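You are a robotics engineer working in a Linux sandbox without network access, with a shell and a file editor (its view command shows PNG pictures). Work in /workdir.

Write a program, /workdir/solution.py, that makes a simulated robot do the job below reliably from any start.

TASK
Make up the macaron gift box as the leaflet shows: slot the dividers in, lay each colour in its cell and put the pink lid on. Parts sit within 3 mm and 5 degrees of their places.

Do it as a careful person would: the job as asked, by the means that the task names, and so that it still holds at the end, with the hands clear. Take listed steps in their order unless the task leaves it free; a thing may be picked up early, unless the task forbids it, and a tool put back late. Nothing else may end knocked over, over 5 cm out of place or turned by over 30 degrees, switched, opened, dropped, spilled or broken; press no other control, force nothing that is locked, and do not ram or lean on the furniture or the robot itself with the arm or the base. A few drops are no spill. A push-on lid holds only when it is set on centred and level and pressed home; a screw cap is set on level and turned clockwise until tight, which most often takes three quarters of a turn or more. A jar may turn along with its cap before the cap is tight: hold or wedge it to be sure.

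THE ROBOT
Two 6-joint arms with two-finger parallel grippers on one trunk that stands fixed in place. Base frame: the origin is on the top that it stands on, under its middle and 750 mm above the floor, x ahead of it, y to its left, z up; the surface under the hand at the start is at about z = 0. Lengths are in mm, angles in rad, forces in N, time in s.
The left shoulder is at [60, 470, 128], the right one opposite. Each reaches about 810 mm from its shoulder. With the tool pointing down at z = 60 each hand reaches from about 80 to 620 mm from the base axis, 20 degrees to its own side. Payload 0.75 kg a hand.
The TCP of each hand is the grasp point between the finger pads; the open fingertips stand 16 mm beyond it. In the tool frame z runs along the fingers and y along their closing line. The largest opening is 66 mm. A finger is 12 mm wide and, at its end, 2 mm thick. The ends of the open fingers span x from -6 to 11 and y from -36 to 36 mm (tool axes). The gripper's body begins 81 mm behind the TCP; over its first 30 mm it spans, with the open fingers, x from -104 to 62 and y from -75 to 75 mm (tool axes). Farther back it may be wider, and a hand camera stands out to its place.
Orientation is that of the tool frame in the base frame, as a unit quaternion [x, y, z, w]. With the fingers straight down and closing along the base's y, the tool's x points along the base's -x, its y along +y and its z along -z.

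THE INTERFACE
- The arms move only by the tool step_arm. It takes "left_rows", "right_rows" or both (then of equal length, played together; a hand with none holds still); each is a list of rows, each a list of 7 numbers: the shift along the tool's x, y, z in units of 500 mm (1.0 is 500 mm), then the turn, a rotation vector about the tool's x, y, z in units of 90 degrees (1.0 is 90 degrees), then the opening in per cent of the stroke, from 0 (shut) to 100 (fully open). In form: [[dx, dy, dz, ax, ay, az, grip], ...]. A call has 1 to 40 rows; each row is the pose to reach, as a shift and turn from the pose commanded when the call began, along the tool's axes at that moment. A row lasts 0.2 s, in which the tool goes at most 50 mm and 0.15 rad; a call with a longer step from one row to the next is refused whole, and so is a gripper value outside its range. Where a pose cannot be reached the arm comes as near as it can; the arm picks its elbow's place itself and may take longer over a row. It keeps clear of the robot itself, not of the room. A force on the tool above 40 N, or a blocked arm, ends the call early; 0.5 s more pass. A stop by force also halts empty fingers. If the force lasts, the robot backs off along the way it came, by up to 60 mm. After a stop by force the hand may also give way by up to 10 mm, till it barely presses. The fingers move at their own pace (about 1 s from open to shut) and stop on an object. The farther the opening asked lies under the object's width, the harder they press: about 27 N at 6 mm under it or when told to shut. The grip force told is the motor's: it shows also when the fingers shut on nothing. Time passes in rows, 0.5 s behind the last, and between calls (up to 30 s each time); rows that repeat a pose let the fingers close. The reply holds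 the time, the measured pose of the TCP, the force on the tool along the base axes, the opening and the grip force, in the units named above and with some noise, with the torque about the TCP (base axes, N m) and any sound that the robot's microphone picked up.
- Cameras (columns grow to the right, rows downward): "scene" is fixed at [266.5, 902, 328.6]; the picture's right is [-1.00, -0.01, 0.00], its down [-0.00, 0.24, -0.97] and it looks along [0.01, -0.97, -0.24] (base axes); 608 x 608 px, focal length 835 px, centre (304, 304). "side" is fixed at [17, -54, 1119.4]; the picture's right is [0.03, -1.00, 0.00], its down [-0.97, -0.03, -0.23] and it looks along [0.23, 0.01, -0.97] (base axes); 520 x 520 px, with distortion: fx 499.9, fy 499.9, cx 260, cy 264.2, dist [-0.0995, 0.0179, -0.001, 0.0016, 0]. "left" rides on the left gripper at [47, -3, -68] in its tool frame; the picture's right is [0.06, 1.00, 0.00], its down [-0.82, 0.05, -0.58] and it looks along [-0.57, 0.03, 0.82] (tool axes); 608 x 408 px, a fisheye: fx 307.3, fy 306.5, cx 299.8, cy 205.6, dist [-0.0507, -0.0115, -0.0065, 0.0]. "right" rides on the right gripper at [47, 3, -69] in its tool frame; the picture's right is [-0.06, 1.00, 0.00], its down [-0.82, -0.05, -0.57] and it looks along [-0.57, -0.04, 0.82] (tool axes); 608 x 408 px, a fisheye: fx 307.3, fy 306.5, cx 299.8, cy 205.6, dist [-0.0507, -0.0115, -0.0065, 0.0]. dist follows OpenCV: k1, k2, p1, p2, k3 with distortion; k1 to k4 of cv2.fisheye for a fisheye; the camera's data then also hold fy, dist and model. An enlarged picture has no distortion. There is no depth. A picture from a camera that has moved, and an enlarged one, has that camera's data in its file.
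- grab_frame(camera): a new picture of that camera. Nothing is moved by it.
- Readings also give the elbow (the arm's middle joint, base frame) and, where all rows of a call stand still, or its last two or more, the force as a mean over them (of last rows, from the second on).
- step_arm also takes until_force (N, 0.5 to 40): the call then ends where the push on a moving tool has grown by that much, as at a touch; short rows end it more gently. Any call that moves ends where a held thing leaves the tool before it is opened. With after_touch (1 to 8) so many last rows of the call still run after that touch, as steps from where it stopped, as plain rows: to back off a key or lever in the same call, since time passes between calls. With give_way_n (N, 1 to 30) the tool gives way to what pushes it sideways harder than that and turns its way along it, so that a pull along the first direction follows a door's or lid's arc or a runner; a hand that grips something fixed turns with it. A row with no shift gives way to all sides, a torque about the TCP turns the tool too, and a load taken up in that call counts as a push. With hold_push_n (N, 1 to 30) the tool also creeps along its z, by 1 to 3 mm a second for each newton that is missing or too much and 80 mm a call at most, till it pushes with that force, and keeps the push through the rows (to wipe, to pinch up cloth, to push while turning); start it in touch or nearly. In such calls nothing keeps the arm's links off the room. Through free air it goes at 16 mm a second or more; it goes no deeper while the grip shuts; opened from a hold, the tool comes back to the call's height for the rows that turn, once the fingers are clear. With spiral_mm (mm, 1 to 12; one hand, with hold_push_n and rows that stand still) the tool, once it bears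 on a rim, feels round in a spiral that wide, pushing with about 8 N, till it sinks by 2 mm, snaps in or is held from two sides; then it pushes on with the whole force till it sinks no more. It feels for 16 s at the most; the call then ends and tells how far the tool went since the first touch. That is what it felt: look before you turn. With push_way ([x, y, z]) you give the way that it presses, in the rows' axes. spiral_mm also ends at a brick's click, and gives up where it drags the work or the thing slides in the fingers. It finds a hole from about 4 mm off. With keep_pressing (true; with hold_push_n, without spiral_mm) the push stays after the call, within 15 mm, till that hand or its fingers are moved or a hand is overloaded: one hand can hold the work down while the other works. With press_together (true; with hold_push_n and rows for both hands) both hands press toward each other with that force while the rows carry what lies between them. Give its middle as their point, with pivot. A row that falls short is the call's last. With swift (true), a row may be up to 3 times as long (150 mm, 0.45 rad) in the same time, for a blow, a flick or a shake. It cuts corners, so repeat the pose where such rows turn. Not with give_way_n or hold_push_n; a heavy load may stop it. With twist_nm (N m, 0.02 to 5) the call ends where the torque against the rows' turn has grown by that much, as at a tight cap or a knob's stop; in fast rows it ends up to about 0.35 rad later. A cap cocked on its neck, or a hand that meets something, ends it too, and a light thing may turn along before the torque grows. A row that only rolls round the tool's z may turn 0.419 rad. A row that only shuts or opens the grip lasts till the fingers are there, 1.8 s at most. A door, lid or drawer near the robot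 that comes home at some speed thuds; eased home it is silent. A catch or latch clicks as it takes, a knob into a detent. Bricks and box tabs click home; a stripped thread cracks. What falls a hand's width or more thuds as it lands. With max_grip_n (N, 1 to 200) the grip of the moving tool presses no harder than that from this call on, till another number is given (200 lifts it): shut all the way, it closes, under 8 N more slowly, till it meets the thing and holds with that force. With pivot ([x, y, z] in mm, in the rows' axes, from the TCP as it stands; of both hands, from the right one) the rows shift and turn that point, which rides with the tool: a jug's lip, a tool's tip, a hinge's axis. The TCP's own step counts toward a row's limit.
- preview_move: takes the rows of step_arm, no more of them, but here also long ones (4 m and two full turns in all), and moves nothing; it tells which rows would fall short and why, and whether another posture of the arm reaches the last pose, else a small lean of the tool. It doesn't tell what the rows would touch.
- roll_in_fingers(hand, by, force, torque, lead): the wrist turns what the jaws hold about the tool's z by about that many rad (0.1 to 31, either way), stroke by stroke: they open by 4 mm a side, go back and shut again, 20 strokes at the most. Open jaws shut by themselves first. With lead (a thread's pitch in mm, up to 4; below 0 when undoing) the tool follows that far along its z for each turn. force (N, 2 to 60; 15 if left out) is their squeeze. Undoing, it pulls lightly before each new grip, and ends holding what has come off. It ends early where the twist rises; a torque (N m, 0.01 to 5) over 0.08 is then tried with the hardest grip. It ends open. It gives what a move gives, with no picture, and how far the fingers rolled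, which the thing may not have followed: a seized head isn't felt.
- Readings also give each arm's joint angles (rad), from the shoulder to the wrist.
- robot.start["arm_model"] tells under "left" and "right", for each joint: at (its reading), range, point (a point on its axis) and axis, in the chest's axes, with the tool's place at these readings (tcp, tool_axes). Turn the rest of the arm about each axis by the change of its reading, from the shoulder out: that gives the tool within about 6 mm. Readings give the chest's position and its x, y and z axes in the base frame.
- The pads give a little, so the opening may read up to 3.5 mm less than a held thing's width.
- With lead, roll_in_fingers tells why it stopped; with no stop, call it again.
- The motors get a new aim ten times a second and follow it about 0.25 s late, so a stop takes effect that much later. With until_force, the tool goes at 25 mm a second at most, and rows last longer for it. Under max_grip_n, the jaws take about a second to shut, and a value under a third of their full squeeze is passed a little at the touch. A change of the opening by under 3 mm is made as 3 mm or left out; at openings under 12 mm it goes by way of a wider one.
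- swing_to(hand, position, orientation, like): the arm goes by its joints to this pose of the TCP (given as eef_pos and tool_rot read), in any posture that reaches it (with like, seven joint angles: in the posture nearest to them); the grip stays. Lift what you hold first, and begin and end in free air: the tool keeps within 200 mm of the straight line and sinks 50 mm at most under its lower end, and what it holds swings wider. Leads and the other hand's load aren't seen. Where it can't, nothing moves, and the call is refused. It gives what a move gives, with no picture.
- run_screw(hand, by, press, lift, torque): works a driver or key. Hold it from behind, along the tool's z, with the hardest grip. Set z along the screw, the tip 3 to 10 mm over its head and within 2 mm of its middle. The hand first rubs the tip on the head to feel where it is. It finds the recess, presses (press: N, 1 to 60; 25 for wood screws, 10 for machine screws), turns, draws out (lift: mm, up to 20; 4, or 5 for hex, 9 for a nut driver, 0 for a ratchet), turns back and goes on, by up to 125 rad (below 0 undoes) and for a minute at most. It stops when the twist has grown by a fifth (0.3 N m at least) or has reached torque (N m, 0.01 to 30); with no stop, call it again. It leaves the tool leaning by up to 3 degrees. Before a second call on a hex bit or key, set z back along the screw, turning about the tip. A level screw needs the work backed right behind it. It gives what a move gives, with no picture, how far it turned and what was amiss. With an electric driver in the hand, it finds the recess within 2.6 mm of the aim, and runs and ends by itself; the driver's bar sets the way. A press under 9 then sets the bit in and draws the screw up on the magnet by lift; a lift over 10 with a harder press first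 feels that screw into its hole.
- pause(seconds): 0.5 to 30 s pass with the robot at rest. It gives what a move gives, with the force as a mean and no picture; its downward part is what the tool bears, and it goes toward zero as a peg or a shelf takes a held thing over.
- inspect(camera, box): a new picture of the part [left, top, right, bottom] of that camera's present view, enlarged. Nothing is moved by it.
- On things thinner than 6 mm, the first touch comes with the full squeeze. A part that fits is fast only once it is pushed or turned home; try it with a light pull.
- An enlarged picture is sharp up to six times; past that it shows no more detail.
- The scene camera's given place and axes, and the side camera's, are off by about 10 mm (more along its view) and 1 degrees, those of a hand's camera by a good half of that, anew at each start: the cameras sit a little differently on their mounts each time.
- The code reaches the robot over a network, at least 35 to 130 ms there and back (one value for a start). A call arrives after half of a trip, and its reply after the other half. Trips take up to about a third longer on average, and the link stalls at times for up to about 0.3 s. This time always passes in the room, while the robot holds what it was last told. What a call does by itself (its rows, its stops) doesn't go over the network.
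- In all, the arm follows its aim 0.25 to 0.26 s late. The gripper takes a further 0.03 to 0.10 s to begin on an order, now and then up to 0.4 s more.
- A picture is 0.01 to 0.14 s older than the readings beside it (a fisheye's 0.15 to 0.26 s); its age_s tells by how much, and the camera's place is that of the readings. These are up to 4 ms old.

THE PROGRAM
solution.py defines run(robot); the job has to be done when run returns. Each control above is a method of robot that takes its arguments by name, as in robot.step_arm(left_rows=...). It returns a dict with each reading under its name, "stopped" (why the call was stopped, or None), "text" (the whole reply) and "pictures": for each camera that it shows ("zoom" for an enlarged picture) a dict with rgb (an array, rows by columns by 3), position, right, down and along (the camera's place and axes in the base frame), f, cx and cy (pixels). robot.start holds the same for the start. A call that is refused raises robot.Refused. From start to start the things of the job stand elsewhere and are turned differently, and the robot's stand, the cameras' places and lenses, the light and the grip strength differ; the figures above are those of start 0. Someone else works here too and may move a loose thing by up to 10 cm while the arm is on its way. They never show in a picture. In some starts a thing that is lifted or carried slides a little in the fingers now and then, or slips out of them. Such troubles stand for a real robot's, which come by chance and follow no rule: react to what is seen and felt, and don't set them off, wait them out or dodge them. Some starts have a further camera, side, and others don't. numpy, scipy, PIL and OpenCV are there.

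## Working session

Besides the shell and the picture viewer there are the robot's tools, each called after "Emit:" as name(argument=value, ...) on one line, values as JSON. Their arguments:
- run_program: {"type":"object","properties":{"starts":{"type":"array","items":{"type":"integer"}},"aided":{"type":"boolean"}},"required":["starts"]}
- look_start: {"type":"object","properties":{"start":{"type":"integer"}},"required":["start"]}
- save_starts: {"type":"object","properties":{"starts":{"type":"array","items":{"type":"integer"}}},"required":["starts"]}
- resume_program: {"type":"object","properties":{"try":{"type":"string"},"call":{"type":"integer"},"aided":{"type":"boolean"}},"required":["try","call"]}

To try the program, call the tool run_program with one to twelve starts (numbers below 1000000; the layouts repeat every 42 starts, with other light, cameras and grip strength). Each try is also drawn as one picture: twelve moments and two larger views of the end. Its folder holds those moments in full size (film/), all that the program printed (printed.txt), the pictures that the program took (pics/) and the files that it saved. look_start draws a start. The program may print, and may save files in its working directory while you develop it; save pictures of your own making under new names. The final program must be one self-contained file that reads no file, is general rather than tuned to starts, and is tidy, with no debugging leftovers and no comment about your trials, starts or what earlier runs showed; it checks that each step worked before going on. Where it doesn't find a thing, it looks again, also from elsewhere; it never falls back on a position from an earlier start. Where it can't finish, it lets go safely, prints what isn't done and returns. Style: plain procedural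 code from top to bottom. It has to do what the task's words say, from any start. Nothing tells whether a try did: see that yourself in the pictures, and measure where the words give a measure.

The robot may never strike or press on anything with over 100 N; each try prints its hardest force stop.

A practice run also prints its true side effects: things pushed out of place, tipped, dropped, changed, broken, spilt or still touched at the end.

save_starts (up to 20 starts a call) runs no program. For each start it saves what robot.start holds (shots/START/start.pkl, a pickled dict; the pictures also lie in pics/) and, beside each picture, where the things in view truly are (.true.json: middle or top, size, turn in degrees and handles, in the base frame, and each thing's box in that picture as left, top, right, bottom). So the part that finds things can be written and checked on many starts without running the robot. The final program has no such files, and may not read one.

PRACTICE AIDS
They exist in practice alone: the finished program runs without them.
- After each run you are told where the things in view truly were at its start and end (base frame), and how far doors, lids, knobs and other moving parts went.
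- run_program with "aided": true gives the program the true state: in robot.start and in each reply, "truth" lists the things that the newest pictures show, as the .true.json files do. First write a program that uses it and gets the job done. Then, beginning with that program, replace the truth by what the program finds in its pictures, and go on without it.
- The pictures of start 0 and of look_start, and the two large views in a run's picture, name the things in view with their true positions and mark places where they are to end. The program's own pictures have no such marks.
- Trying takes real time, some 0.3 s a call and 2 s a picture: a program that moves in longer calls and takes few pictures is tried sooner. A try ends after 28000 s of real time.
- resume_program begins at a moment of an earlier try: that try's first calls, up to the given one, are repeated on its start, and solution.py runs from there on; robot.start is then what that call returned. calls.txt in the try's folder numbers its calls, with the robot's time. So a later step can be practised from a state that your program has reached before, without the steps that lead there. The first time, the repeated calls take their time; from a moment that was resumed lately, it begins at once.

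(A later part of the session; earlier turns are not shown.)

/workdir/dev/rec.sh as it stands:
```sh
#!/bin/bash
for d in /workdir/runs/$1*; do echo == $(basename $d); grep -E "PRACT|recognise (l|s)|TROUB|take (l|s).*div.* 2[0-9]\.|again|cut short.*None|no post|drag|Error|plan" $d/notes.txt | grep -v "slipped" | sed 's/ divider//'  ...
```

Emit:
run_program(starts=[47,48,49,50])

```text
start 47: the program ran to its end; ended at 768 s after 385 calls; force stops 0; side effects: none; picture: runs/028_start47/film.png
truly, at the start (base frame, mm): gift box middle [303.0, -23.0, 13.0], turned 87.0 degrees; long divider middle [229.0, -272.0, 20.0], turned -110.0 degrees; short divider middle [139.0, -240.0, 20.0], turned -110.0 degrees; short divider middle [169.0, -251.0, 20.0], turned -110.0 degrees; short divider middle [199.0, -261.0, 20.0], turned -110.0 degrees; red macaron middle [336.0, 300.0, 17.0], turned -64.0 degrees; orange macaron middle [434.0, 266.0, 17.0], turned -27.0 degrees; blue macaron middle [238.0, 333.0, 17.0], turned 10.0 degrees; beige macaron middle [303.0, 202.0, 17.0], turned 47.0 degrees; blue macaron middle [368.0, 234.0, 17.0], turned -53.0 degrees; beige macaron middle [304.0, 365.0, 17.0], turned -16.0 degrees; red macaron middle [401.0, 332.0, 17.0], turned 21.0 degrees; orange macaron middle [270.0, 268.0, 17.0], turned 58.0 degrees; gift box lid middle [396.0, -314.0, 26.0], turned 101.0 degrees; square tray middle [336.0, 300.0, 6.0], turned -64.0 degrees; divider rack middle [184.0, -256.0, 8.0], turned -110.0 degrees
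truly, at the end (base frame, mm): gift box middle [208.0, 25.0, 13.0], turned 180.0 degrees; long divider middle [208.0, 25.0, 16.0], turned 180.0 degrees; short divider middle [258.0, 25.0, 16.0], turned -90.0 degrees; short divider middle [158.0, 25.0, 16.0], turned -90.0 degrees; short divider middle [209.0, 25.0, 16.0], turned -90.0 degrees; red macaron middle [336.0, 300.0, 17.0], turned -64.0 degrees; orange macaron middle [434.0, 266.0, 17.0], turned -27.0 degrees; blue macaron middle [238.0, 333.0, 17.0], turned 10.0 degrees; beige macaron middle [303.0, 202.0, 17.0], turned 47.0 degrees; blue macaron middle [368.0, 234.0, 17.0], turned -53.0 degrees; beige macaron middle [304.0, 365.0, 17.0], turned -16.0 degrees; red macaron middle [401.0, 332.0, 17.0], turned 21.0 degrees; orange macaron middle [270.0, 268.0, 17.0], turned 58.0 degrees; gift box lid middle [396.0, -314.0, 26.0], turned 101.0 degrees; black macaron middle [369.0, 397.0, 17.0], turned -64.0 degrees; square tray middle [336.0, 300.0, 6.0], turned -64.0 degrees
Trouble: the long divider slipped out of the fingers.
Trouble: the short divider 1 slipped out of the fingers.
Trouble: the short divider 2 slipped out of the fingers.
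Trouble: the short divider 3 slipped out of the fingers.
The gift box is made up.

start 48: the program ran to its end; ended at 694 s after 341 calls; force stops 0; side effects: none; picture: runs/028_start48/film.png
truly, at the start (base frame, mm): gift box middle [395.0, -51.0, 13.0], turned -90.0 degrees; long divider middle [283.0, -223.0, 20.0], turned -89.0 degrees; short divider middle [187.0, -224.0, 20.0], turned -89.0 degrees; short divider middle [219.0, -223.0, 20.0], turned -89.0 degrees; short divider middle [251.0, -223.0, 20.0], turned -89.0 degrees; red macaron middle [231.0, 236.0, 17.0], turned -103.0 degrees; orange macaron middle [284.0, 148.0, 17.0], turned -66.0 degrees; blue macaron middle [177.0, 324.0, 17.0], turned -29.0 degrees; beige macaron middle [143.0, 182.0, 17.0], turned 8.0 degrees; blue macaron middle [214.0, 165.0, 17.0], turned -92.0 degrees; beige macaron middle [248.0, 307.0, 17.0], turned -55.0 degrees; red macaron middle [302.0, 219.0, 17.0], turned -18.0 degrees; orange macaron middle [160.0, 253.0, 17.0], turned 19.0 degrees; gift box lid middle [488.0, -355.0, 26.0], turned -101.0 degrees; divider rack middle [235.0, -223.0, 8.0], turned -89.0 degrees; black macaron middle [319.0, 290.0, 17.0], turned -103.0 degrees
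truly, at the end (base frame, mm): gift box middle [224.0, 7.0, 13.0], turned 170.0 degrees; long divider middle [224.0, 7.0, 16.0], turned -10.0 degrees; short divider middle [175.0, 16.0, 16.0], turned -99.0 degrees; short divider middle [274.0, -1.0, 16.0], turned -99.0 degrees; short divider middle [224.0, 7.0, 16.0], turned -100.0 degrees; red macaron middle [231.0, 236.0, 17.0], turned -103.0 degrees; orange macaron middle [284.0, 148.0, 17.0], turned -66.0 degrees; blue macaron middle [177.0, 324.0, 17.0], turned -29.0 degrees; beige macaron middle [143.0, 182.0, 17.0], turned 8.0 degrees; blue macaron middle [214.0, 165.0, 17.0], turned -92.0 degrees; beige macaron middle [248.0, 307.0, 17.0], turned -55.0 degrees; red macaron middle [302.0, 219.0, 17.0], turned -18.0 degrees; orange macaron middle [160.0, 253.0, 17.0], turned 19.0 degrees; gift box lid middle [488.0, -355.0, 26.0], turned -101.0 degrees; black macaron middle [319.0, 290.0, 17.0], turned -103.0 degrees; square tray middle [231.0, 236.0, 6.0], turned -103.0 degrees
Trouble: the long divider slipped out of the fingers.
Trouble: the short divider 1 slipped out of the fingers.
Trouble: the short divider 2 slipped out of the fingers.
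Trouble: the short divider 3 slipped out of the fingers.
The gift box is made up.

start 49: the program ran to its end; ended at 841 s after 393 calls; force stops 0; side effects: none; picture: runs/028_start49/film.png
truly, at the start (base frame, mm): gift box middle [208.0, -128.0, 13.0], turned -16.0 degrees; long divider middle [322.0, -336.0, 20.0], turned -70.0 degrees; short divider middle [232.0, -369.0, 20.0], turned -70.0 degrees; short divider middle [262.0, -358.0, 20.0], turned -70.0 degrees; short divider middle [292.0, -347.0, 20.0], turned -70.0 degrees; red macaron middle [396.0, 158.0, 17.0], turned -81.0 degrees; orange macaron middle [479.0, 97.0, 17.0], turned -44.0 degrees; blue macaron middle [313.0, 219.0, 17.0], turned -7.0 degrees; beige macaron middle [335.0, 75.0, 17.0], turned 30.0 degrees; blue macaron middle [407.0, 86.0, 17.0], turned -70.0 degrees; beige macaron middle [385.0, 230.0, 17.0], turned -33.0 degrees; red macaron middle [468.0, 169.0, 17.0], turned 4.0 degrees; orange macaron middle [324.0, 147.0, 17.0], turned 41.0 degrees; gift box lid middle [537.0, -359.0, 26.0], turned 142.0 degrees; square tray middle [396.0, 158.0, 6.0], turned -81.0 degrees; divider rack middle [277.0, -352.0, 8.0], turned -70.0 degrees
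truly, at the end (base frame, mm): gift box middle [175.0, 18.0, 13.0], turned -61.0 degrees; long divider middle [175.0, 18.0, 16.0], turned -61.0 degrees; short divider middle [151.0, 62.0, 16.0], turned -151.0 degrees; short divider middle [200.0, -26.0, 16.0], turned 29.0 degrees; short divider middle [175.0, 18.0, 16.0], turned -151.0 degrees; red macaron middle [396.0, 158.0, 17.0], turned -81.0 degrees; orange macaron middle [479.0, 97.0, 17.0], turned -44.0 degrees; blue macaron middle [313.0, 219.0, 17.0], turned -7.0 degrees; beige macaron middle [335.0, 75.0, 17.0], turned 30.0 degrees; blue macaron middle [407.0, 86.0, 17.0], turned -70.0 degrees; beige macaron middle [385.0, 230.0, 17.0], turned -33.0 degrees; red macaron middle [468.0, 169.0, 17.0], turned 4.0 degrees; orange macaron middle [324.0, 147.0, 17.0], turned 41.0 degrees; gift box lid middle [537.0, -359.0, 26.0], turned 142.0 degrees; divider rack middle [283.0, -350.0, 8.0], turned -70.0 degrees; black macaron middle [457.0, 241.0, 17.0], turned -81.0 degrees
Trouble: the long divider slipped out of the fingers.
Trouble: the short divider 1 slipped out of the fingers.
Trouble: the short divider 2 slipped out of the fingers.
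Trouble: the short divider 3 slipped out of the fingers.
Trouble: the short divider 3 lies where it cannot be taken.
Trouble: the short divider 3 lies where it cannot be taken.
The gift box is made up.

start 50: the program ran to its end; ended at 693 s after 336 calls; force stops 0; side effects: none; picture: runs/028_start50/film.png
truly, at the start (base frame, mm): gift box middle [238.0, -14.0, 13.0], turned 168.0 degrees; long divider middle [247.0, -261.0, 20.0], turned -75.0 degrees; short divider middle [154.0, -286.0, 20.0], turned -75.0 degrees; short divider middle [185.0, -277.0, 20.0], turned -75.0 degrees; short divider middle [216.0, -269.0, 20.0], turned -75.0 degrees; red macaron middle [398.0, 293.0, 17.0], turned -88.0 degrees; orange macaron middle [474.0, 223.0, 17.0], turned -51.0 degrees; blue macaron middle [322.0, 363.0, 17.0], turned -14.0 degrees; beige macaron middle [328.0, 217.0, 17.0], turned 23.0 degrees; blue macaron middle [401.0, 220.0, 17.0], turned -77.0 degrees; beige macaron middle [395.0, 366.0, 17.0], turned -40.0 degrees; red macaron middle [471.0, 296.0, 17.0], turned -3.0 degrees; orange macaron middle [325.0, 290.0, 17.0], turned 34.0 degrees; gift box lid middle [438.0, -275.0, 26.0], turned -92.0 degrees; square tray middle [398.0, 293.0, 6.0], turned -88.0 degrees; black macaron middle [468.0, 369.0, 17.0], turned -88.0 degrees
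truly, at the end (base frame, mm): gift box middle [219.0, 5.0, 13.0], turned -180.0 degrees; long divider middle [219.0, 5.0, 16.0], turned 0.0 degrees; short divider middle [169.0, 5.0, 16.0], turned 90.0 degrees; short divider middle [269.0, 4.0, 16.0], turned -90.0 degrees; short divider middle [219.0, 5.0, 16.0], turned -90.0 degrees; red macaron middle [398.0, 293.0, 17.0], turned -88.0 degrees; orange macaron middle [474.0, 223.0, 17.0], turned -51.0 degrees; blue macaron middle [322.0, 363.0, 17.0], turned -14.0 degrees; beige macaron middle [328.0, 217.0, 17.0], turned 23.0 degrees; blue macaron middle [401.0, 220.0, 17.0], turned -77.0 degrees; beige macaron middle [395.0, 366.0, 17.0], turned -40.0 degrees; red macaron middle [471.0, 296.0, 17.0], turned -3.0 degrees; orange macaron middle [325.0, 290.0, 17.0], turned 34.0 degrees; gift box lid middle [438.0, -275.0, 26.0], turned -92.0 degrees; square tray middle [398.0, 293.0, 6.0], turned -88.0 degrees; black macaron middle [468.0, 369.0, 17.0], turned -88.0 degrees
Trouble: the long divider slipped out of the fingers.
Trouble: the short divider 1 slipped out of the fingers.
Trouble: the short divider 2 slipped out of the fingers.
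Trouble: the short divider 3 slipped out of the fingers.
The gift box is made up.
```

```bash
cd /workdir; ls; ls runs | tail -50; wc -l src/*.py; cat dev/build.sh; dev/rec.sh 028 | head -120
```

```text
__pycache__
dev
old
pics
runs
shots
solution.py
src
start0
tmp
017_start7
018_start15
018_start25
018_start27
018_start4
018_start5
018_start7
019_start15
020_start10
020_start15
020_start27
020_start5
020_start8
020_start9
021_start11
021_start12
021_start13
021_start14
021_start16
021_start17
021_start18
021_start19
021_start20
021_start21
022_start21
023_start1
023_start2
023_start3
023_start4
024_start1
024_start2
024_start3
024_start4
025_start22
025_start23
025_start24
025_start26
025_start28
025_start29
025_start30
025_start31
026_start42
026_start43
026_start44
026_start45
027_start43
028_start47
028_start48
028_start49
028_start50
   99 src/a_geometry.py
  132 src/b_models.py
  236 src/c_vision.py
  273 src/d_arms.py
  357 src/e_finding.py
  642 src/f_handling.py
   80 src/z_run.py
 1819 total
#!/bin/bash
# build.sh final | build.sh ["resume=('run',k), first='short divider 2', ..."]
cd /workdir
if [ "$1" = final ]; then cat src/*.py | grep -v '#dev$' > solution.py; else cat src/*.py dev/hook.py > solution.py; echo "_CFG.update($1)" >> solution.py; fi
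python3 -m py_compile solution.py && wc -l solution.py
== 028_start47
[84] PRACTICE DROP long
[98] plan 36 1.15
[109] take long 22.6 [ 1.39 -0.19  2.49]
[176] PRACTICE DROP short 1
[191] plan 2 0.95
[252] PRACTICE DROP short 2
[267] plan 2 0.95
[322] PRACTICE DROP short 3
[337] plan 2 0.95
== 028_start48
[82] PRACTICE DROP long
[96] plan 2 0.95
[145] PRACTICE DROP short 1
[159] plan 2 0.95
[216] PRACTICE DROP short 2
[229] plan 2 0.95
[282] PRACTICE DROP short 3
[296] plan 2 0.95
== 028_start49
[84] PRACTICE DROP long
[100] plan 2 0.95
[154] PRACTICE DROP short 1
[168] plan 12 1.15
[178] take short 1 22.5 [ 0.49 -0.21 -1.02]
[242] PRACTICE DROP short 2
[257] plan 2 0.95
[311] PRACTICE DROP short 3
[327] plan 2 0.95
[327] TROUBLE the short 3 lies where it cannot be taken 
[336] plan 2 0.95
[336] TROUBLE the short 3 lies where it cannot be taken 
[345] plan 2 0.95
== 028_start50
[84] PRACTICE DROP long
[97] plan 2 0.95
[144] PRACTICE DROP short 1
[157] plan 2 0.95
[208] PRACTICE DROP short 2
[222] plan 2 0.95
[276] PRACTICE DROP short 3
[290] plan 2 0.95
```

```bash
cd /workdir; cat src/a_geometry.py src/b_models.py src/c_vision.py
```

```text
"""Makes up the macaron gift box: first the dividers, then the macarons, then the lid.

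The hand cameras find the things by fitting solid models to the colour edges in their pictures,
and the same fits calibrate the arms. The right hand sets the dividers and the lid while the left
camera watches from the side. The left hand lays the macarons.

Lengths are in mm and angles in rad. A pose is a 4 x 4 matrix. The pose of a thing is that of the
middle of its foot, with x along its long side and z up.
"""
from itertools import product

import cv2
import numpy as np
from scipy.optimize import least_squares
from scipy.spatial import ConvexHull
from scipy.spatial.transform import Rotation

HANDS = ('left', 'right')
TABLE, OTHER, SLATE, CARD, PINK, WINE, GOLD, BLUE, BEIGE, RED, ORANGE, FINGER = range(12)

# The leaflet's plan: the middle of each cell in the box, and the colour that goes there.
PLAN = {(-75, 25): BLUE, (-25, 25): BEIGE, (25, 25): RED, (75, 25): ORANGE,
        (-75, -25): RED, (-25, -25): ORANGE, (25, -25): BLUE, (75, -25): BEIGE}
COLOUR_NAMES = {BLUE: 'blue', BEIGE: 'beige', RED: 'red', ORANGE: 'orange'}
FLOOR, RIM, PLINTH = 4, 26, 5.5
DIVIDER_HEIGHT, MACARON_HEIGHT, LID_HEIGHT = 23, 26, 31
FULL_GAP = 66
FINGERTIP = (3, 0, 16)
PLAY = np.array([5, 11, 7.8, 1.5, 1.6, 5.1]) / 1000

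# Each material's chroma (log R/G, log B/G) against the table: two ends of a line and a tolerance.
TINTS = {TABLE: ((-0.03, -0.05), (0.02, 0.02), 0.06), SLATE: ((0.04, 0.09), (0.15, 0.2), 0.07),
         CARD: ((0.14, 0.0), (0.21, 0.12), 0.07), PINK: ((0.42, 0.1), (0.75, 0.3), 0.13),
         WINE: ((0.55, 0.12), (1.3, 0.36), 0.17), GOLD: ((0.28, -0.25), (0.5, -1.2), 0.13),
         BLUE: ((-0.15, 0.4), (-0.45, 0.65), 0.12), BEIGE: ((0.3, -0.14), (0.42, -0.33), 0.08),
         RED: ((0.95, 0.15), (1.6, 0.3), 0.16), ORANGE: ((0.52, -0.55), (0.85, -1.1), 0.13)}

arms = {}
things = {}
room = {}
sightings = []


def require(condition, trouble):
    """Ends the present attempt at a step unless a condition holds."""
    if not condition:
        raise RuntimeError(trouble)


# ---------------------------------------------------------------- poses

def frame(position=(0, 0, 0), turn=(0, 0, 0)):
    pose = np.eye(4)
    pose[:3, :3] = cv2.Rodrigues(np.array(turn, float))[0]
    pose[:3, 3] = position
    return pose


def inverse(pose):
    back = np.eye(4)
    back[:3, :3] = pose[:3, :3].T
    back[:3, 3] = -pose[:3, :3].T @ pose[:3, 3]
    return back


def apply(pose, points):
    return np.asarray(points, float) @ pose[:3, :3].T + pose[:3, 3]


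def twist(pose):
    """The shift and the rotation vector of a pose, as six numbers."""
    return np.r_[pose[:3, 3], Rotation.from_matrix(pose[:3, :3]).as_rotvec()]


def difference(pose, target):
    """The shift and the turn, in base axes, that take a pose to a target."""
    return np.r_[target[:3, 3] - pose[:3, 3], twist(target @ inverse(pose))[3:]]


def wrap(angle):
    return (angle + np.pi) % (2 * np.pi) - np.pi


def heading_of(pose):
    return np.arctan2(pose[1, 0], pose[0, 0])


def upright(position, heading):
    return frame(position, (0, 0, heading))


def raised(pose, height):
    return frame((0, 0, height)) @ pose


def pointing(position, heading, lean=0):
    """The tool pose with the fingertips at a position and the camera facing along a heading."""
    return upright(position, heading) @ frame(turn=(0, np.pi - lean, 0)) @ inverse(frame(FINGERTIP))


# ---------------------------------------------------------------- solid models

def solid(corners, material, outlined=True):
    """A convex solid. The edges of an outlined one are looked for in the pictures."""
    corners = np.array(corners, float)
    hull = ConvexHull(corners)
    edges = [corners[np.intersect1d(hull.simplices[face], hull.simplices[other])]
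             for face, others in enumerate(hull.neighbors) for other in others
             if outlined and other > face and hull.equations[face, :3] @ hull.equations[other, :3] < 0.9999]
    return dict(corners=corners, planes=np.unique(hull.equations.round(5), axis=0), edges=edges, material=material)


def prism(section, axis, ends, material):
    return solid([np.insert(np.array(point, float), axis, end) for point in section for end in ends], material)


def block(xs, ys, zs, material, outlined=True):
    return solid([(x, y, z) for x in xs for y in ys for z in zs], material, outlined)


def shape_of(solids):
    most = max(len(part['planes']) for part in solids)
    corners = np.concatenate([part['corners'] for part in solids])
    centre = (corners.min(0) + corners.max(0)) / 2
    return dict(planes=np.array([np.resize(part['planes'], (most, 4)) for part in solids], np.float32),
                materials=np.array([part['material'] for part in solids]),
                edges=np.reshape([edge for part in solids for edge in part['edges']], (-1, 2, 3)),
                centre=centre, radius=np.linalg.norm(corners - centre, axis=1).max())


def box_shape():
    solids = [block((-101, 101), (-51, 51), (0, FLOOR), CARD, False)]
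    for side in (-1, 1):
        for axis, across, along in ((0, 52, 102), (1, 102, 52)):
            wall = [(across - 3, 0), (across, 0), (across, RIM - 2.5), (across - 1.5, RIM), (across - 3, RIM)]
            solids.append(prism(np.multiply(wall, (side, 1)), axis, (1.5 - along, along - 1.5), CARD))
        solids.append(block((-105.7, 105.7), (side * 52, side * 55.7), (0, PLINTH), WINE))
        solids.append(block((side * 102, side * 105.7), (-52, 52), (0, PLINTH), WINE))
    return shape_of(solids)


def rack_shape():
    rails = [block((side * 30, side * 42), (-62, 62), (7.2, 16), SLATE) for side in (-1, 1)]
    return shape_of([block((-65, 65), (-62, 62), (0, 7.2), SLATE)] + rails)


def divider_shape(half, slots, slots_up):
    """A strip with slots that open toward one of its long edges."""
    closed, bottom, neck, mouth = (0, 11.25, 20, 23) if slots_up else (23, 11.75, 3, 0)
    solids = [block((slot - 1.4, slot + 1.4), (-1, 1), (closed, bottom), GOLD) for slot in slots]
    bounds = [-half] + slots + [half]
    for start, end in zip(bounds, bounds[1:]):
        section = []
        for bound, inward in ((start, 1), (end, -1)):
            inset = inward if bound in slots else 0
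            section += [(bound + 1.4 * inset, closed), (bound + 1.4 * inset, neck), (bound + 3.2 * inset, mouth)]
        solids.append(prism(section, 1, (-1, 1), GOLD))
    return shape_of(solids)


def macaron_shape(colour):
    profile = ((13.5, 0), (18.1, 2.2), (20.2, 5.8), (20.2, 20.2), (18.1, 23.8), (13.5, 26))
    turns = np.linspace(0, 2 * np.pi, 20, endpoint=False)
    return shape_of([solid([(radius * np.cos(turn), radius * np.sin(turn), height)
                            for radius, height in profile for turn in turns], colour)])


def lid_shape():
    top = (LID_HEIGHT - 1, LID_HEIGHT)
    solids = [block((-8, 8), (-55.7, 55.7), top, WINE), block((-8, 8), (-36, 36), (LID_HEIGHT, 53), OTHER, False),
              block((-91.8, 91.8), (-41.75, 41.75), (top[0] - 0.2, top[0]), OTHER, False)]
    for side in (-1, 1):
        for end in (-1, 1):
            solids.append(block((end * 8, end * 105.7), (side * 52.7, side * 55.7), (0, LID_HEIGHT), PINK))
            solids.append(block((end * 8, end * 105.7), (side * 41.75, side * 52.7), top, PINK))
        solids.append(block((side * 102.7, side * 105.7), (-52.7, 52.7), (0, LID_HEIGHT), PINK))
        solids.append(block((side * 91.8, side * 102.7), (-41.75, 41.75), top, PINK))
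        solids.append(block((-8, 8), (side * 52.7, side * 55.7), (0, LID_HEIGHT), WINE))
    return shape_of(solids)


def finger_shape(side):
    """A finger in the tool's axes, with the face of its pad at y = 0."""
    tip = [(x, side * y, 16) for x in (-2, 8) for y in (0, 1.7)]
    neck = [(x, side * y, -16) for x in (-12.9, 14.7) for y in (2.9, 14.8)]
    knuckle = [(x, side * y, z) for x, y, z in ((-26, 7, -55), (18, 7, -55), (15, 36, -30), (18, 46, -55), (-26, 46, -55))]
    end = solid(tip + neck, FINGER)
    end['edges'] = [edge for edge in end['edges'] if edge[:, 2].max() > 0]
    return shape_of([end, solid(neck + knuckle, FINGER, False)])


def hand_shape():
    return shape_of([block((-104, 20), (-75, 75), (-200, -85), FINGER, False)])


def add_thing(name, shape, pose, on=None):
    things[name] = dict(shape=shape, pose=pose, on=on, touches=0)


def half_length(name):
    return things[name]['shape']['edges'][..., 0].max()


def middle_of(name):
    return apply(things[name]['pose'], things[name]['shape']['centre'])


def outline(name, pose):
    """Points along the edges of a thing at a pose."""
    edges = things[name]['shape']['edges']
    return apply(pose, np.linspace(edges[:, 0], edges[:, 1], 10).reshape(-1, 3))


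def place(name, pose):
    """Notes a new pose of a thing. What is in it, on it or held by it goes along."""
    change = pose @ inverse(things[name]['pose'])
    things[name]['pose'] = frame(pose[:3, 3], twist(pose)[3:])
    for other, thing in things.items():
        if thing['on'] == name:
            place(other, change @ thing['pose'])


def twins(name):
    """The other things of a kind: their names differ only in the number at the end."""
    return [other for other in things if other != name and other[:-1] == name[:-1]]


def family(name):
    """A thing and all that goes along with it."""
    return [name] + [member for other in things if things[other]['on'] == name for member in family(other)]


# ---------------------------------------------------------------- cameras and colours

def camera_pose(picture):
    axes = np.transpose([picture['right'], picture['down'], picture['along']])
    return frame(picture['position'], Rotation.from_matrix(axes).as_rotvec())


def fisheye_radius(view, angle):
    return angle * np.polyval(list(view['dist'][::-1]) + [1], angle * angle)


def project(view, points):
    """The pixels of points that are given in the camera's axes."""
    x, y, z = np.atleast_2d(points).T
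    if view.get('model') == 'fisheye':
        radius = np.hypot(x, y) + 1e-9
        scale = fisheye_radius(view, np.minimum(np.arctan2(radius, z), 1.45)) / radius
    else:
        scale = 1 / np.maximum(z, 1e-3)
    return np.c_[view['f'] * x * scale + view['cx'], view.get('fy', view['f']) * y * scale + view['cy']]


def rays(view, pixels):
    x, y = ((pixels - (view['cx'], view['cy'])) / (view['f'], view.get('fy', view['f']))).T
    radius = np.hypot(x, y) + 1e-9
    if view.get('model') == 'fisheye':
        angles = np.linspace(0, 1.45, 600)
        angle = np.interp(radius, fisheye_radius(view, angles), angles)
    else:
        angle = np.arctan(radius)
    return np.c_[np.sin(angle) * x / radius, np.sin(angle) * y / radius, np.cos(angle)]


def in_picture(view, pixels):
    height, width = view['rgb'].shape[:2]
    inside = np.all((pixels > 4) & (pixels < (width - 5, height - 5)), 1)
    if view.get('model') == 'fisheye':
        inside &= np.linalg.norm(pixels - (width / 2, height / 2), axis=1) < width / 2 - 8
    return inside


def chroma(colours):
    logs = np.log(np.maximum(colours, 0) + 0.02)
    return np.stack([logs[..., 0] - logs[..., 1], logs[..., 2] - logs[..., 1]], -1)


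def table_colour(pictures):
    """The table's colour in a camera: the greenest of the colours that fill much of its pictures."""
    colours = np.concatenate([cv2.GaussianBlur(picture['rgb'].astype(np.float32), (0, 0), 1)[::2, ::2].reshape(-1, 3)
                              for picture in pictures])
    colours = colours[(colours[:, 1] > 60) & (colours.max(1) < 250)]
    tints = chroma(colours)
    counts, reds, blues = np.histogram2d(*tints.T, bins=80, range=[(-0.8, 0.8)] * 2)
    counts = cv2.GaussianBlur(counts, (0, 0), 1)
    peaks = np.argwhere((counts >= cv2.dilate(counts, np.ones((5, 5)))) & (counts > 0.2 * counts.max()))
    row, column = min(peaks, key=lambda peak: 2 * peak[0] + peak[1])
    centre = np.array([reds[row], blues[column]]) + 0.01
    for _ in range(3):
        near = np.linalg.norm(tints - centre, axis=1) < 0.05
        centre = tints[near].mean(0)
    return (np.exp([centre[0], 0, centre[1]]) * np.median(colours[near, 1])).astype(np.float32)


def likeness(colours, material):
    """How well colours, given as shares of the table's colour, suit a material: from 0 to 1."""
    light = colours[..., 1] + 0.3 * colours[..., 0]
    if material == FINGER:
        return np.clip((0.65 - light) / 0.2, 0, 1)
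    if material == OTHER:
        return np.zeros(light.shape)
    start, end, tolerance = (np.array(part) for part in TINTS[material])
    tints = chroma(colours) - start
    share = np.clip(tints @ (end - start) / np.sum((end - start) ** 2), 0, 1)
    miss = np.sum((tints - share[..., None] * (end - start)) ** 2, -1) / tolerance ** 2
    darkest = 0.25 if material in (TABLE, CARD) else 0.1
    return np.exp(-0.5 * miss) * np.clip((light - darkest) / 0.12, 0, 1)


# ---------------------------------------------------------------- fitting models to pictures

def cast(scene, directions):
    """What rays from the camera meet: its distance, material, index in the scene, and whether it faces up."""
    count = len(directions)
    depth, material = np.full(count, np.inf), np.full(count, TABLE)
    owner, lit = np.full(count, -1), np.ones(count, bool)
    for index, (shape, pose) in enumerate(scene):
        centre = apply(pose, shape['centre'])
        outside = centre @ centre - shape['radius'] ** 2
        near = np.flatnonzero(directions @ centre > (np.sqrt(outside) if outside > 0 else -np.inf))
        if not len(near):
            continue
        back, planes = inverse(pose).astype(np.float32), shape['planes']
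        slope = planes[..., :3] @ (back[:3, :3] @ directions[near].T.astype(np.float32))
        slope[np.abs(slope) < 1e-7] = 1e-7
        crossing = -(planes[..., :3] @ back[:3, 3] + planes[..., 3])[..., None] / slope
        entries = np.where(slope < 0, crossing, -np.inf)
        enter = entries.max(1)
        enter[(enter > np.where(slope > 0, crossing, np.inf).min(1)) | (enter < 0)] = np.inf
        hit = np.flatnonzero(enter.min(0) < depth[near])
        first, ray = enter[:, hit].argmin(0), near[hit]
        depth[ray], material[ray], owner[ray] = enter[first, hit], shape['materials'][first], index
        lit[ray] = planes[first, entries[first, :, hit].argmax(1), 2] > 0.9
    return depth, material, owner, lit


def pick(samples, chosen):
    return {key: values[chosen] for key, values in samples.items()}


def expected_edges(view, scene, members, edges, pose):
    """Points along the edges where the picture should change from one material to another.

    The edges belong to the first so many members of the scene and are given in the frame pose.
    """
    ways = edges[:, 1] - edges[:, 0]
    probes = edges[:, :1] + ways[:, None] * np.linspace(0, 1, 5)[:, None]
    paths = project(view, apply(pose, probes.reshape(-1, 3))).reshape(len(edges), -1, 2)
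    lengths = np.minimum(np.linalg.norm(np.diff(paths, axis=1), axis=2).sum(1), 1500) + 1e-6
    marks = np.arange(2, lengths.sum(), 4.0)
    which = np.searchsorted(np.cumsum(lengths), marks)
    points = edges[which, 1] - ways[which] * ((np.cumsum(lengths)[which] - marks) / lengths[which])[:, None]
    seen = apply(pose, points)
    pixels = project(view, seen)
    tangents = project(view, apply(pose, points + 1e-3 * ways[which])) - pixels
    normals = tangents[:, ::-1] * (-1, 1) / (np.linalg.norm(tangents, axis=1, keepdims=True) + 1e-12)
    samples = pick(dict(points=points, seen=seen, pixels=pixels, normals=normals),
                   (seen[:, 2] > 5) & in_picture(view, pixels))
    distances = np.linalg.norm(samples['seen'], axis=1)
    samples = pick(samples, cast(scene, samples['seen'] / distances[:, None])[0] > distances - 0.3)
    across = samples['pixels'][:, None] + np.array([[-2], [-0.15], [0.15], [2]]) * samples['normals'][:, None]
    _, sides, owner, lit = (part.reshape(-1, 4) for part in cast(scene, rays(view, across.reshape(-1, 2))))
    own = (owner >= 0) & (owner < members)
    plain = (sides[:, 0] == sides[:, 1]) & (sides[:, 2] == sides[:, 3])
    crease = (sides == PINK).all(1) & (lit[:, 0] == lit[:, 1]) & (lit[:, 1] != lit[:, 2]) & (lit[:, 2] == lit[:, 3])
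    samples.update(sides=sides[:, 1:3], own=own[:, 1:3] & (sides[:, 1:3] != OTHER), lit=lit[:, 2])
    return pick(samples, plain & ((sides[:, 1] != sides[:, 2]) | crease) & samples['own'].any(1))


def find_edges(view, samples, reach):
    """How far along its normal each expected edge lies in the picture, and how clear it is there."""
    steps = np.arange(-2 * reach - 9, 2 * reach + 10) / 2
    middle = np.arange(9, len(steps) - 9)
    offsets, scores = np.zeros((2, len(samples['pixels'])))
    for pair in np.unique(samples['sides'], axis=0):
        chosen = np.all(samples['sides'] == pair, 1)
        group, rows = pick(samples, chosen), np.arange(chosen.sum())
        spots = group['pixels'][:, None] + steps[:, None] * group['normals'][:, None]
        aside = group['normals'][:, None, ::-1] * (1.5, -1.5)
        colours = np.maximum(sum(cv2.remap(view['image'], (spots + way * aside).astype(np.float32), None,
                                           cv2.INTER_CUBIC) for way in (-1, 0, 1)) / 3, 0)
        flanks = [sum(colours[:, middle + way * step] for step in (3, 4, 5)) / 3 for way in (-1, 1)]
        by_light = pair[0] == pair[1] or FINGER in pair or set(pair) == {TABLE, SLATE}
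        brighter = np.log((flanks[1].sum(2) + 0.1) / (flanks[0].sum(2) + 0.1))
        if by_light:
            rising = np.where(group['lit'] if pair[0] == pair[1] else np.full(len(rows), pair[0] > pair[1]), 1, -1)
            contrast = rising[:, None] * brighter / 0.4
        else:
            contrast = np.linalg.norm(chroma(flanks[1]) - chroma(flanks[0]), axis=2)
            contrast /= 0.15 if pair.max() in (SLATE, CARD, BEIGE) else 0.3
            if pair.max() in COLOUR_NAMES:
                contrast += np.maximum(0, np.sign(pair[1] - pair[0]) * brighter) / 0.8
        suit = np.tanh(np.maximum(contrast, 0))
        for side in (0, 1):
            unlike = np.where(group['own'][:, side, None], 0, 0.6 * (1 - likeness(flanks[side], pair[1 - side])))
            suit = suit * np.sqrt(np.maximum(likeness(flanks[side], pair[side]), unlike))
        best = np.argmax(suit * (1 - 0.3 * (steps[middle] / (reach + 1)) ** 2), 1)
        if by_light:
            weights = np.outer(rising, (1, 1, 1))
        else:
            dull, vivid = (flanks[side][rows, best] for side in np.argsort(pair))
            in_shade = (pair.max() in COLOUR_NAMES) & (dull.sum(1) < 0.6 * vivid.sum(1))
            alike = np.where(in_shade, 1, np.sum(dull * vivid, 1) / (np.sum(dull * dull, 1) + 1e-6))
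            weights = (vivid - alike[:, None] * dull) * np.sign(pair[1] - pair[0])
        signal = np.einsum('nsc,nc->ns', colours, weights)
        slope = np.zeros_like(signal)
        slope[:, 2:-2] = signal[:, 3:-1] + signal[:, 4:] - signal[:, 1:-3] - signal[:, :-4]
        window = middle[best][:, None] + np.arange(-5, 6)
        peak = window[rows, slope[rows[:, None], window].argmax(1)]
        before, top, after = (slope[rows, peak + way] for way in (-1, 0, 1))
        between = (after - before) / np.maximum(2 * (2 * top - before - after), 1e-9)
        offsets[chosen], scores[chosen] = steps[peak] + 0.5 * np.clip(between, -1, 1), suit[rows, best]
    return offsets, scores


def fit(view, name, slack, start=None, along=()):
    """Moves a thing's model until its edges lie on those in the picture.

    The slack tells how far its pose may be off, along and about its own axes. Other things that hide
    parts of it can go along. Returns the pose and the share of the expected edges that were found there.
    """
    to_camera, back = inverse(view['pose']), inverse(things[name]['pose'])
    members = {other: back @ things[other]['pose'] for other in family(name) + list(along)}
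    edges = np.concatenate([apply(within, things[other]['shape']['edges']) for other, within in members.items()
                            if other == name or name != 'box'])
    around = [(thing['shape'], to_camera @ thing['pose']) for other, thing in things.items() if other not in members]
    start = to_camera @ (things[name]['pose'] if start is None else start)
    slack, change = np.array(slack, float), np.zeros(6)
    reach = int(np.clip(1.5 * slack[:3].max() * view['f'] / np.linalg.norm(start[:3, 3]), 6, 28))
    nudges = np.diag([0.01] * 3 + [1e-4] * 3)

    def along_normals(change):
        seen = apply(start @ frame(change[:3], change[3:]), found['points'])
        return np.sum(project(view, seen) * found['normals'], 1)

    for sweep in range(14):
        pose = start @ frame(change[:3], change[3:])
        scene = [(things[other]['shape'], pose @ within) for other, within in members.items()] + around
        samples = expected_edges(view, scene, len(members), edges, pose)
        offsets, scores = find_edges(view, samples, reach)
        found = pick(samples, scores > 0.4)
        if len(found['points']) < 10:
            return view['pose'] @ start, 0
        before = along_normals(change)
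        goal = before + offsets[scores > 0.4]
        rough = np.maximum(1, 0.5 * view['f'] / np.linalg.norm(found['seen'], axis=1))
        for step in range(6):
            now = along_normals(change)
            slopes = np.transpose([(along_normals(change + nudge) - now) / nudge.sum() for nudge in nudges])
            weighted = slopes.T / (np.maximum(0.25 * rough, reach / 2 * 0.7 ** step) ** 2 + (now - goal) ** 2) / 4
            change = change - np.linalg.solve(weighted @ slopes + np.diag(slack ** -2),
                                              weighted @ (now - goal) + change / slack ** 2)
        now = along_normals(change)
        moved = np.abs(now - before).max()
        if moved < 0.4 and reach == 2:
            break
        if moved < reach / 3 or sweep > 7:
            reach = max(2, reach // 2)
    share = np.sum(np.abs(now - goal) < 1.2 * rough) / max(len(scores), 25)
    TRACE(view, name, samples, scores, now - goal, share, change)  #dev
    return view['pose'] @ start @ frame(change[:3], change[3:]), share



def best_fit(*results):
    return max(results, key=lambda result: result[1])
```

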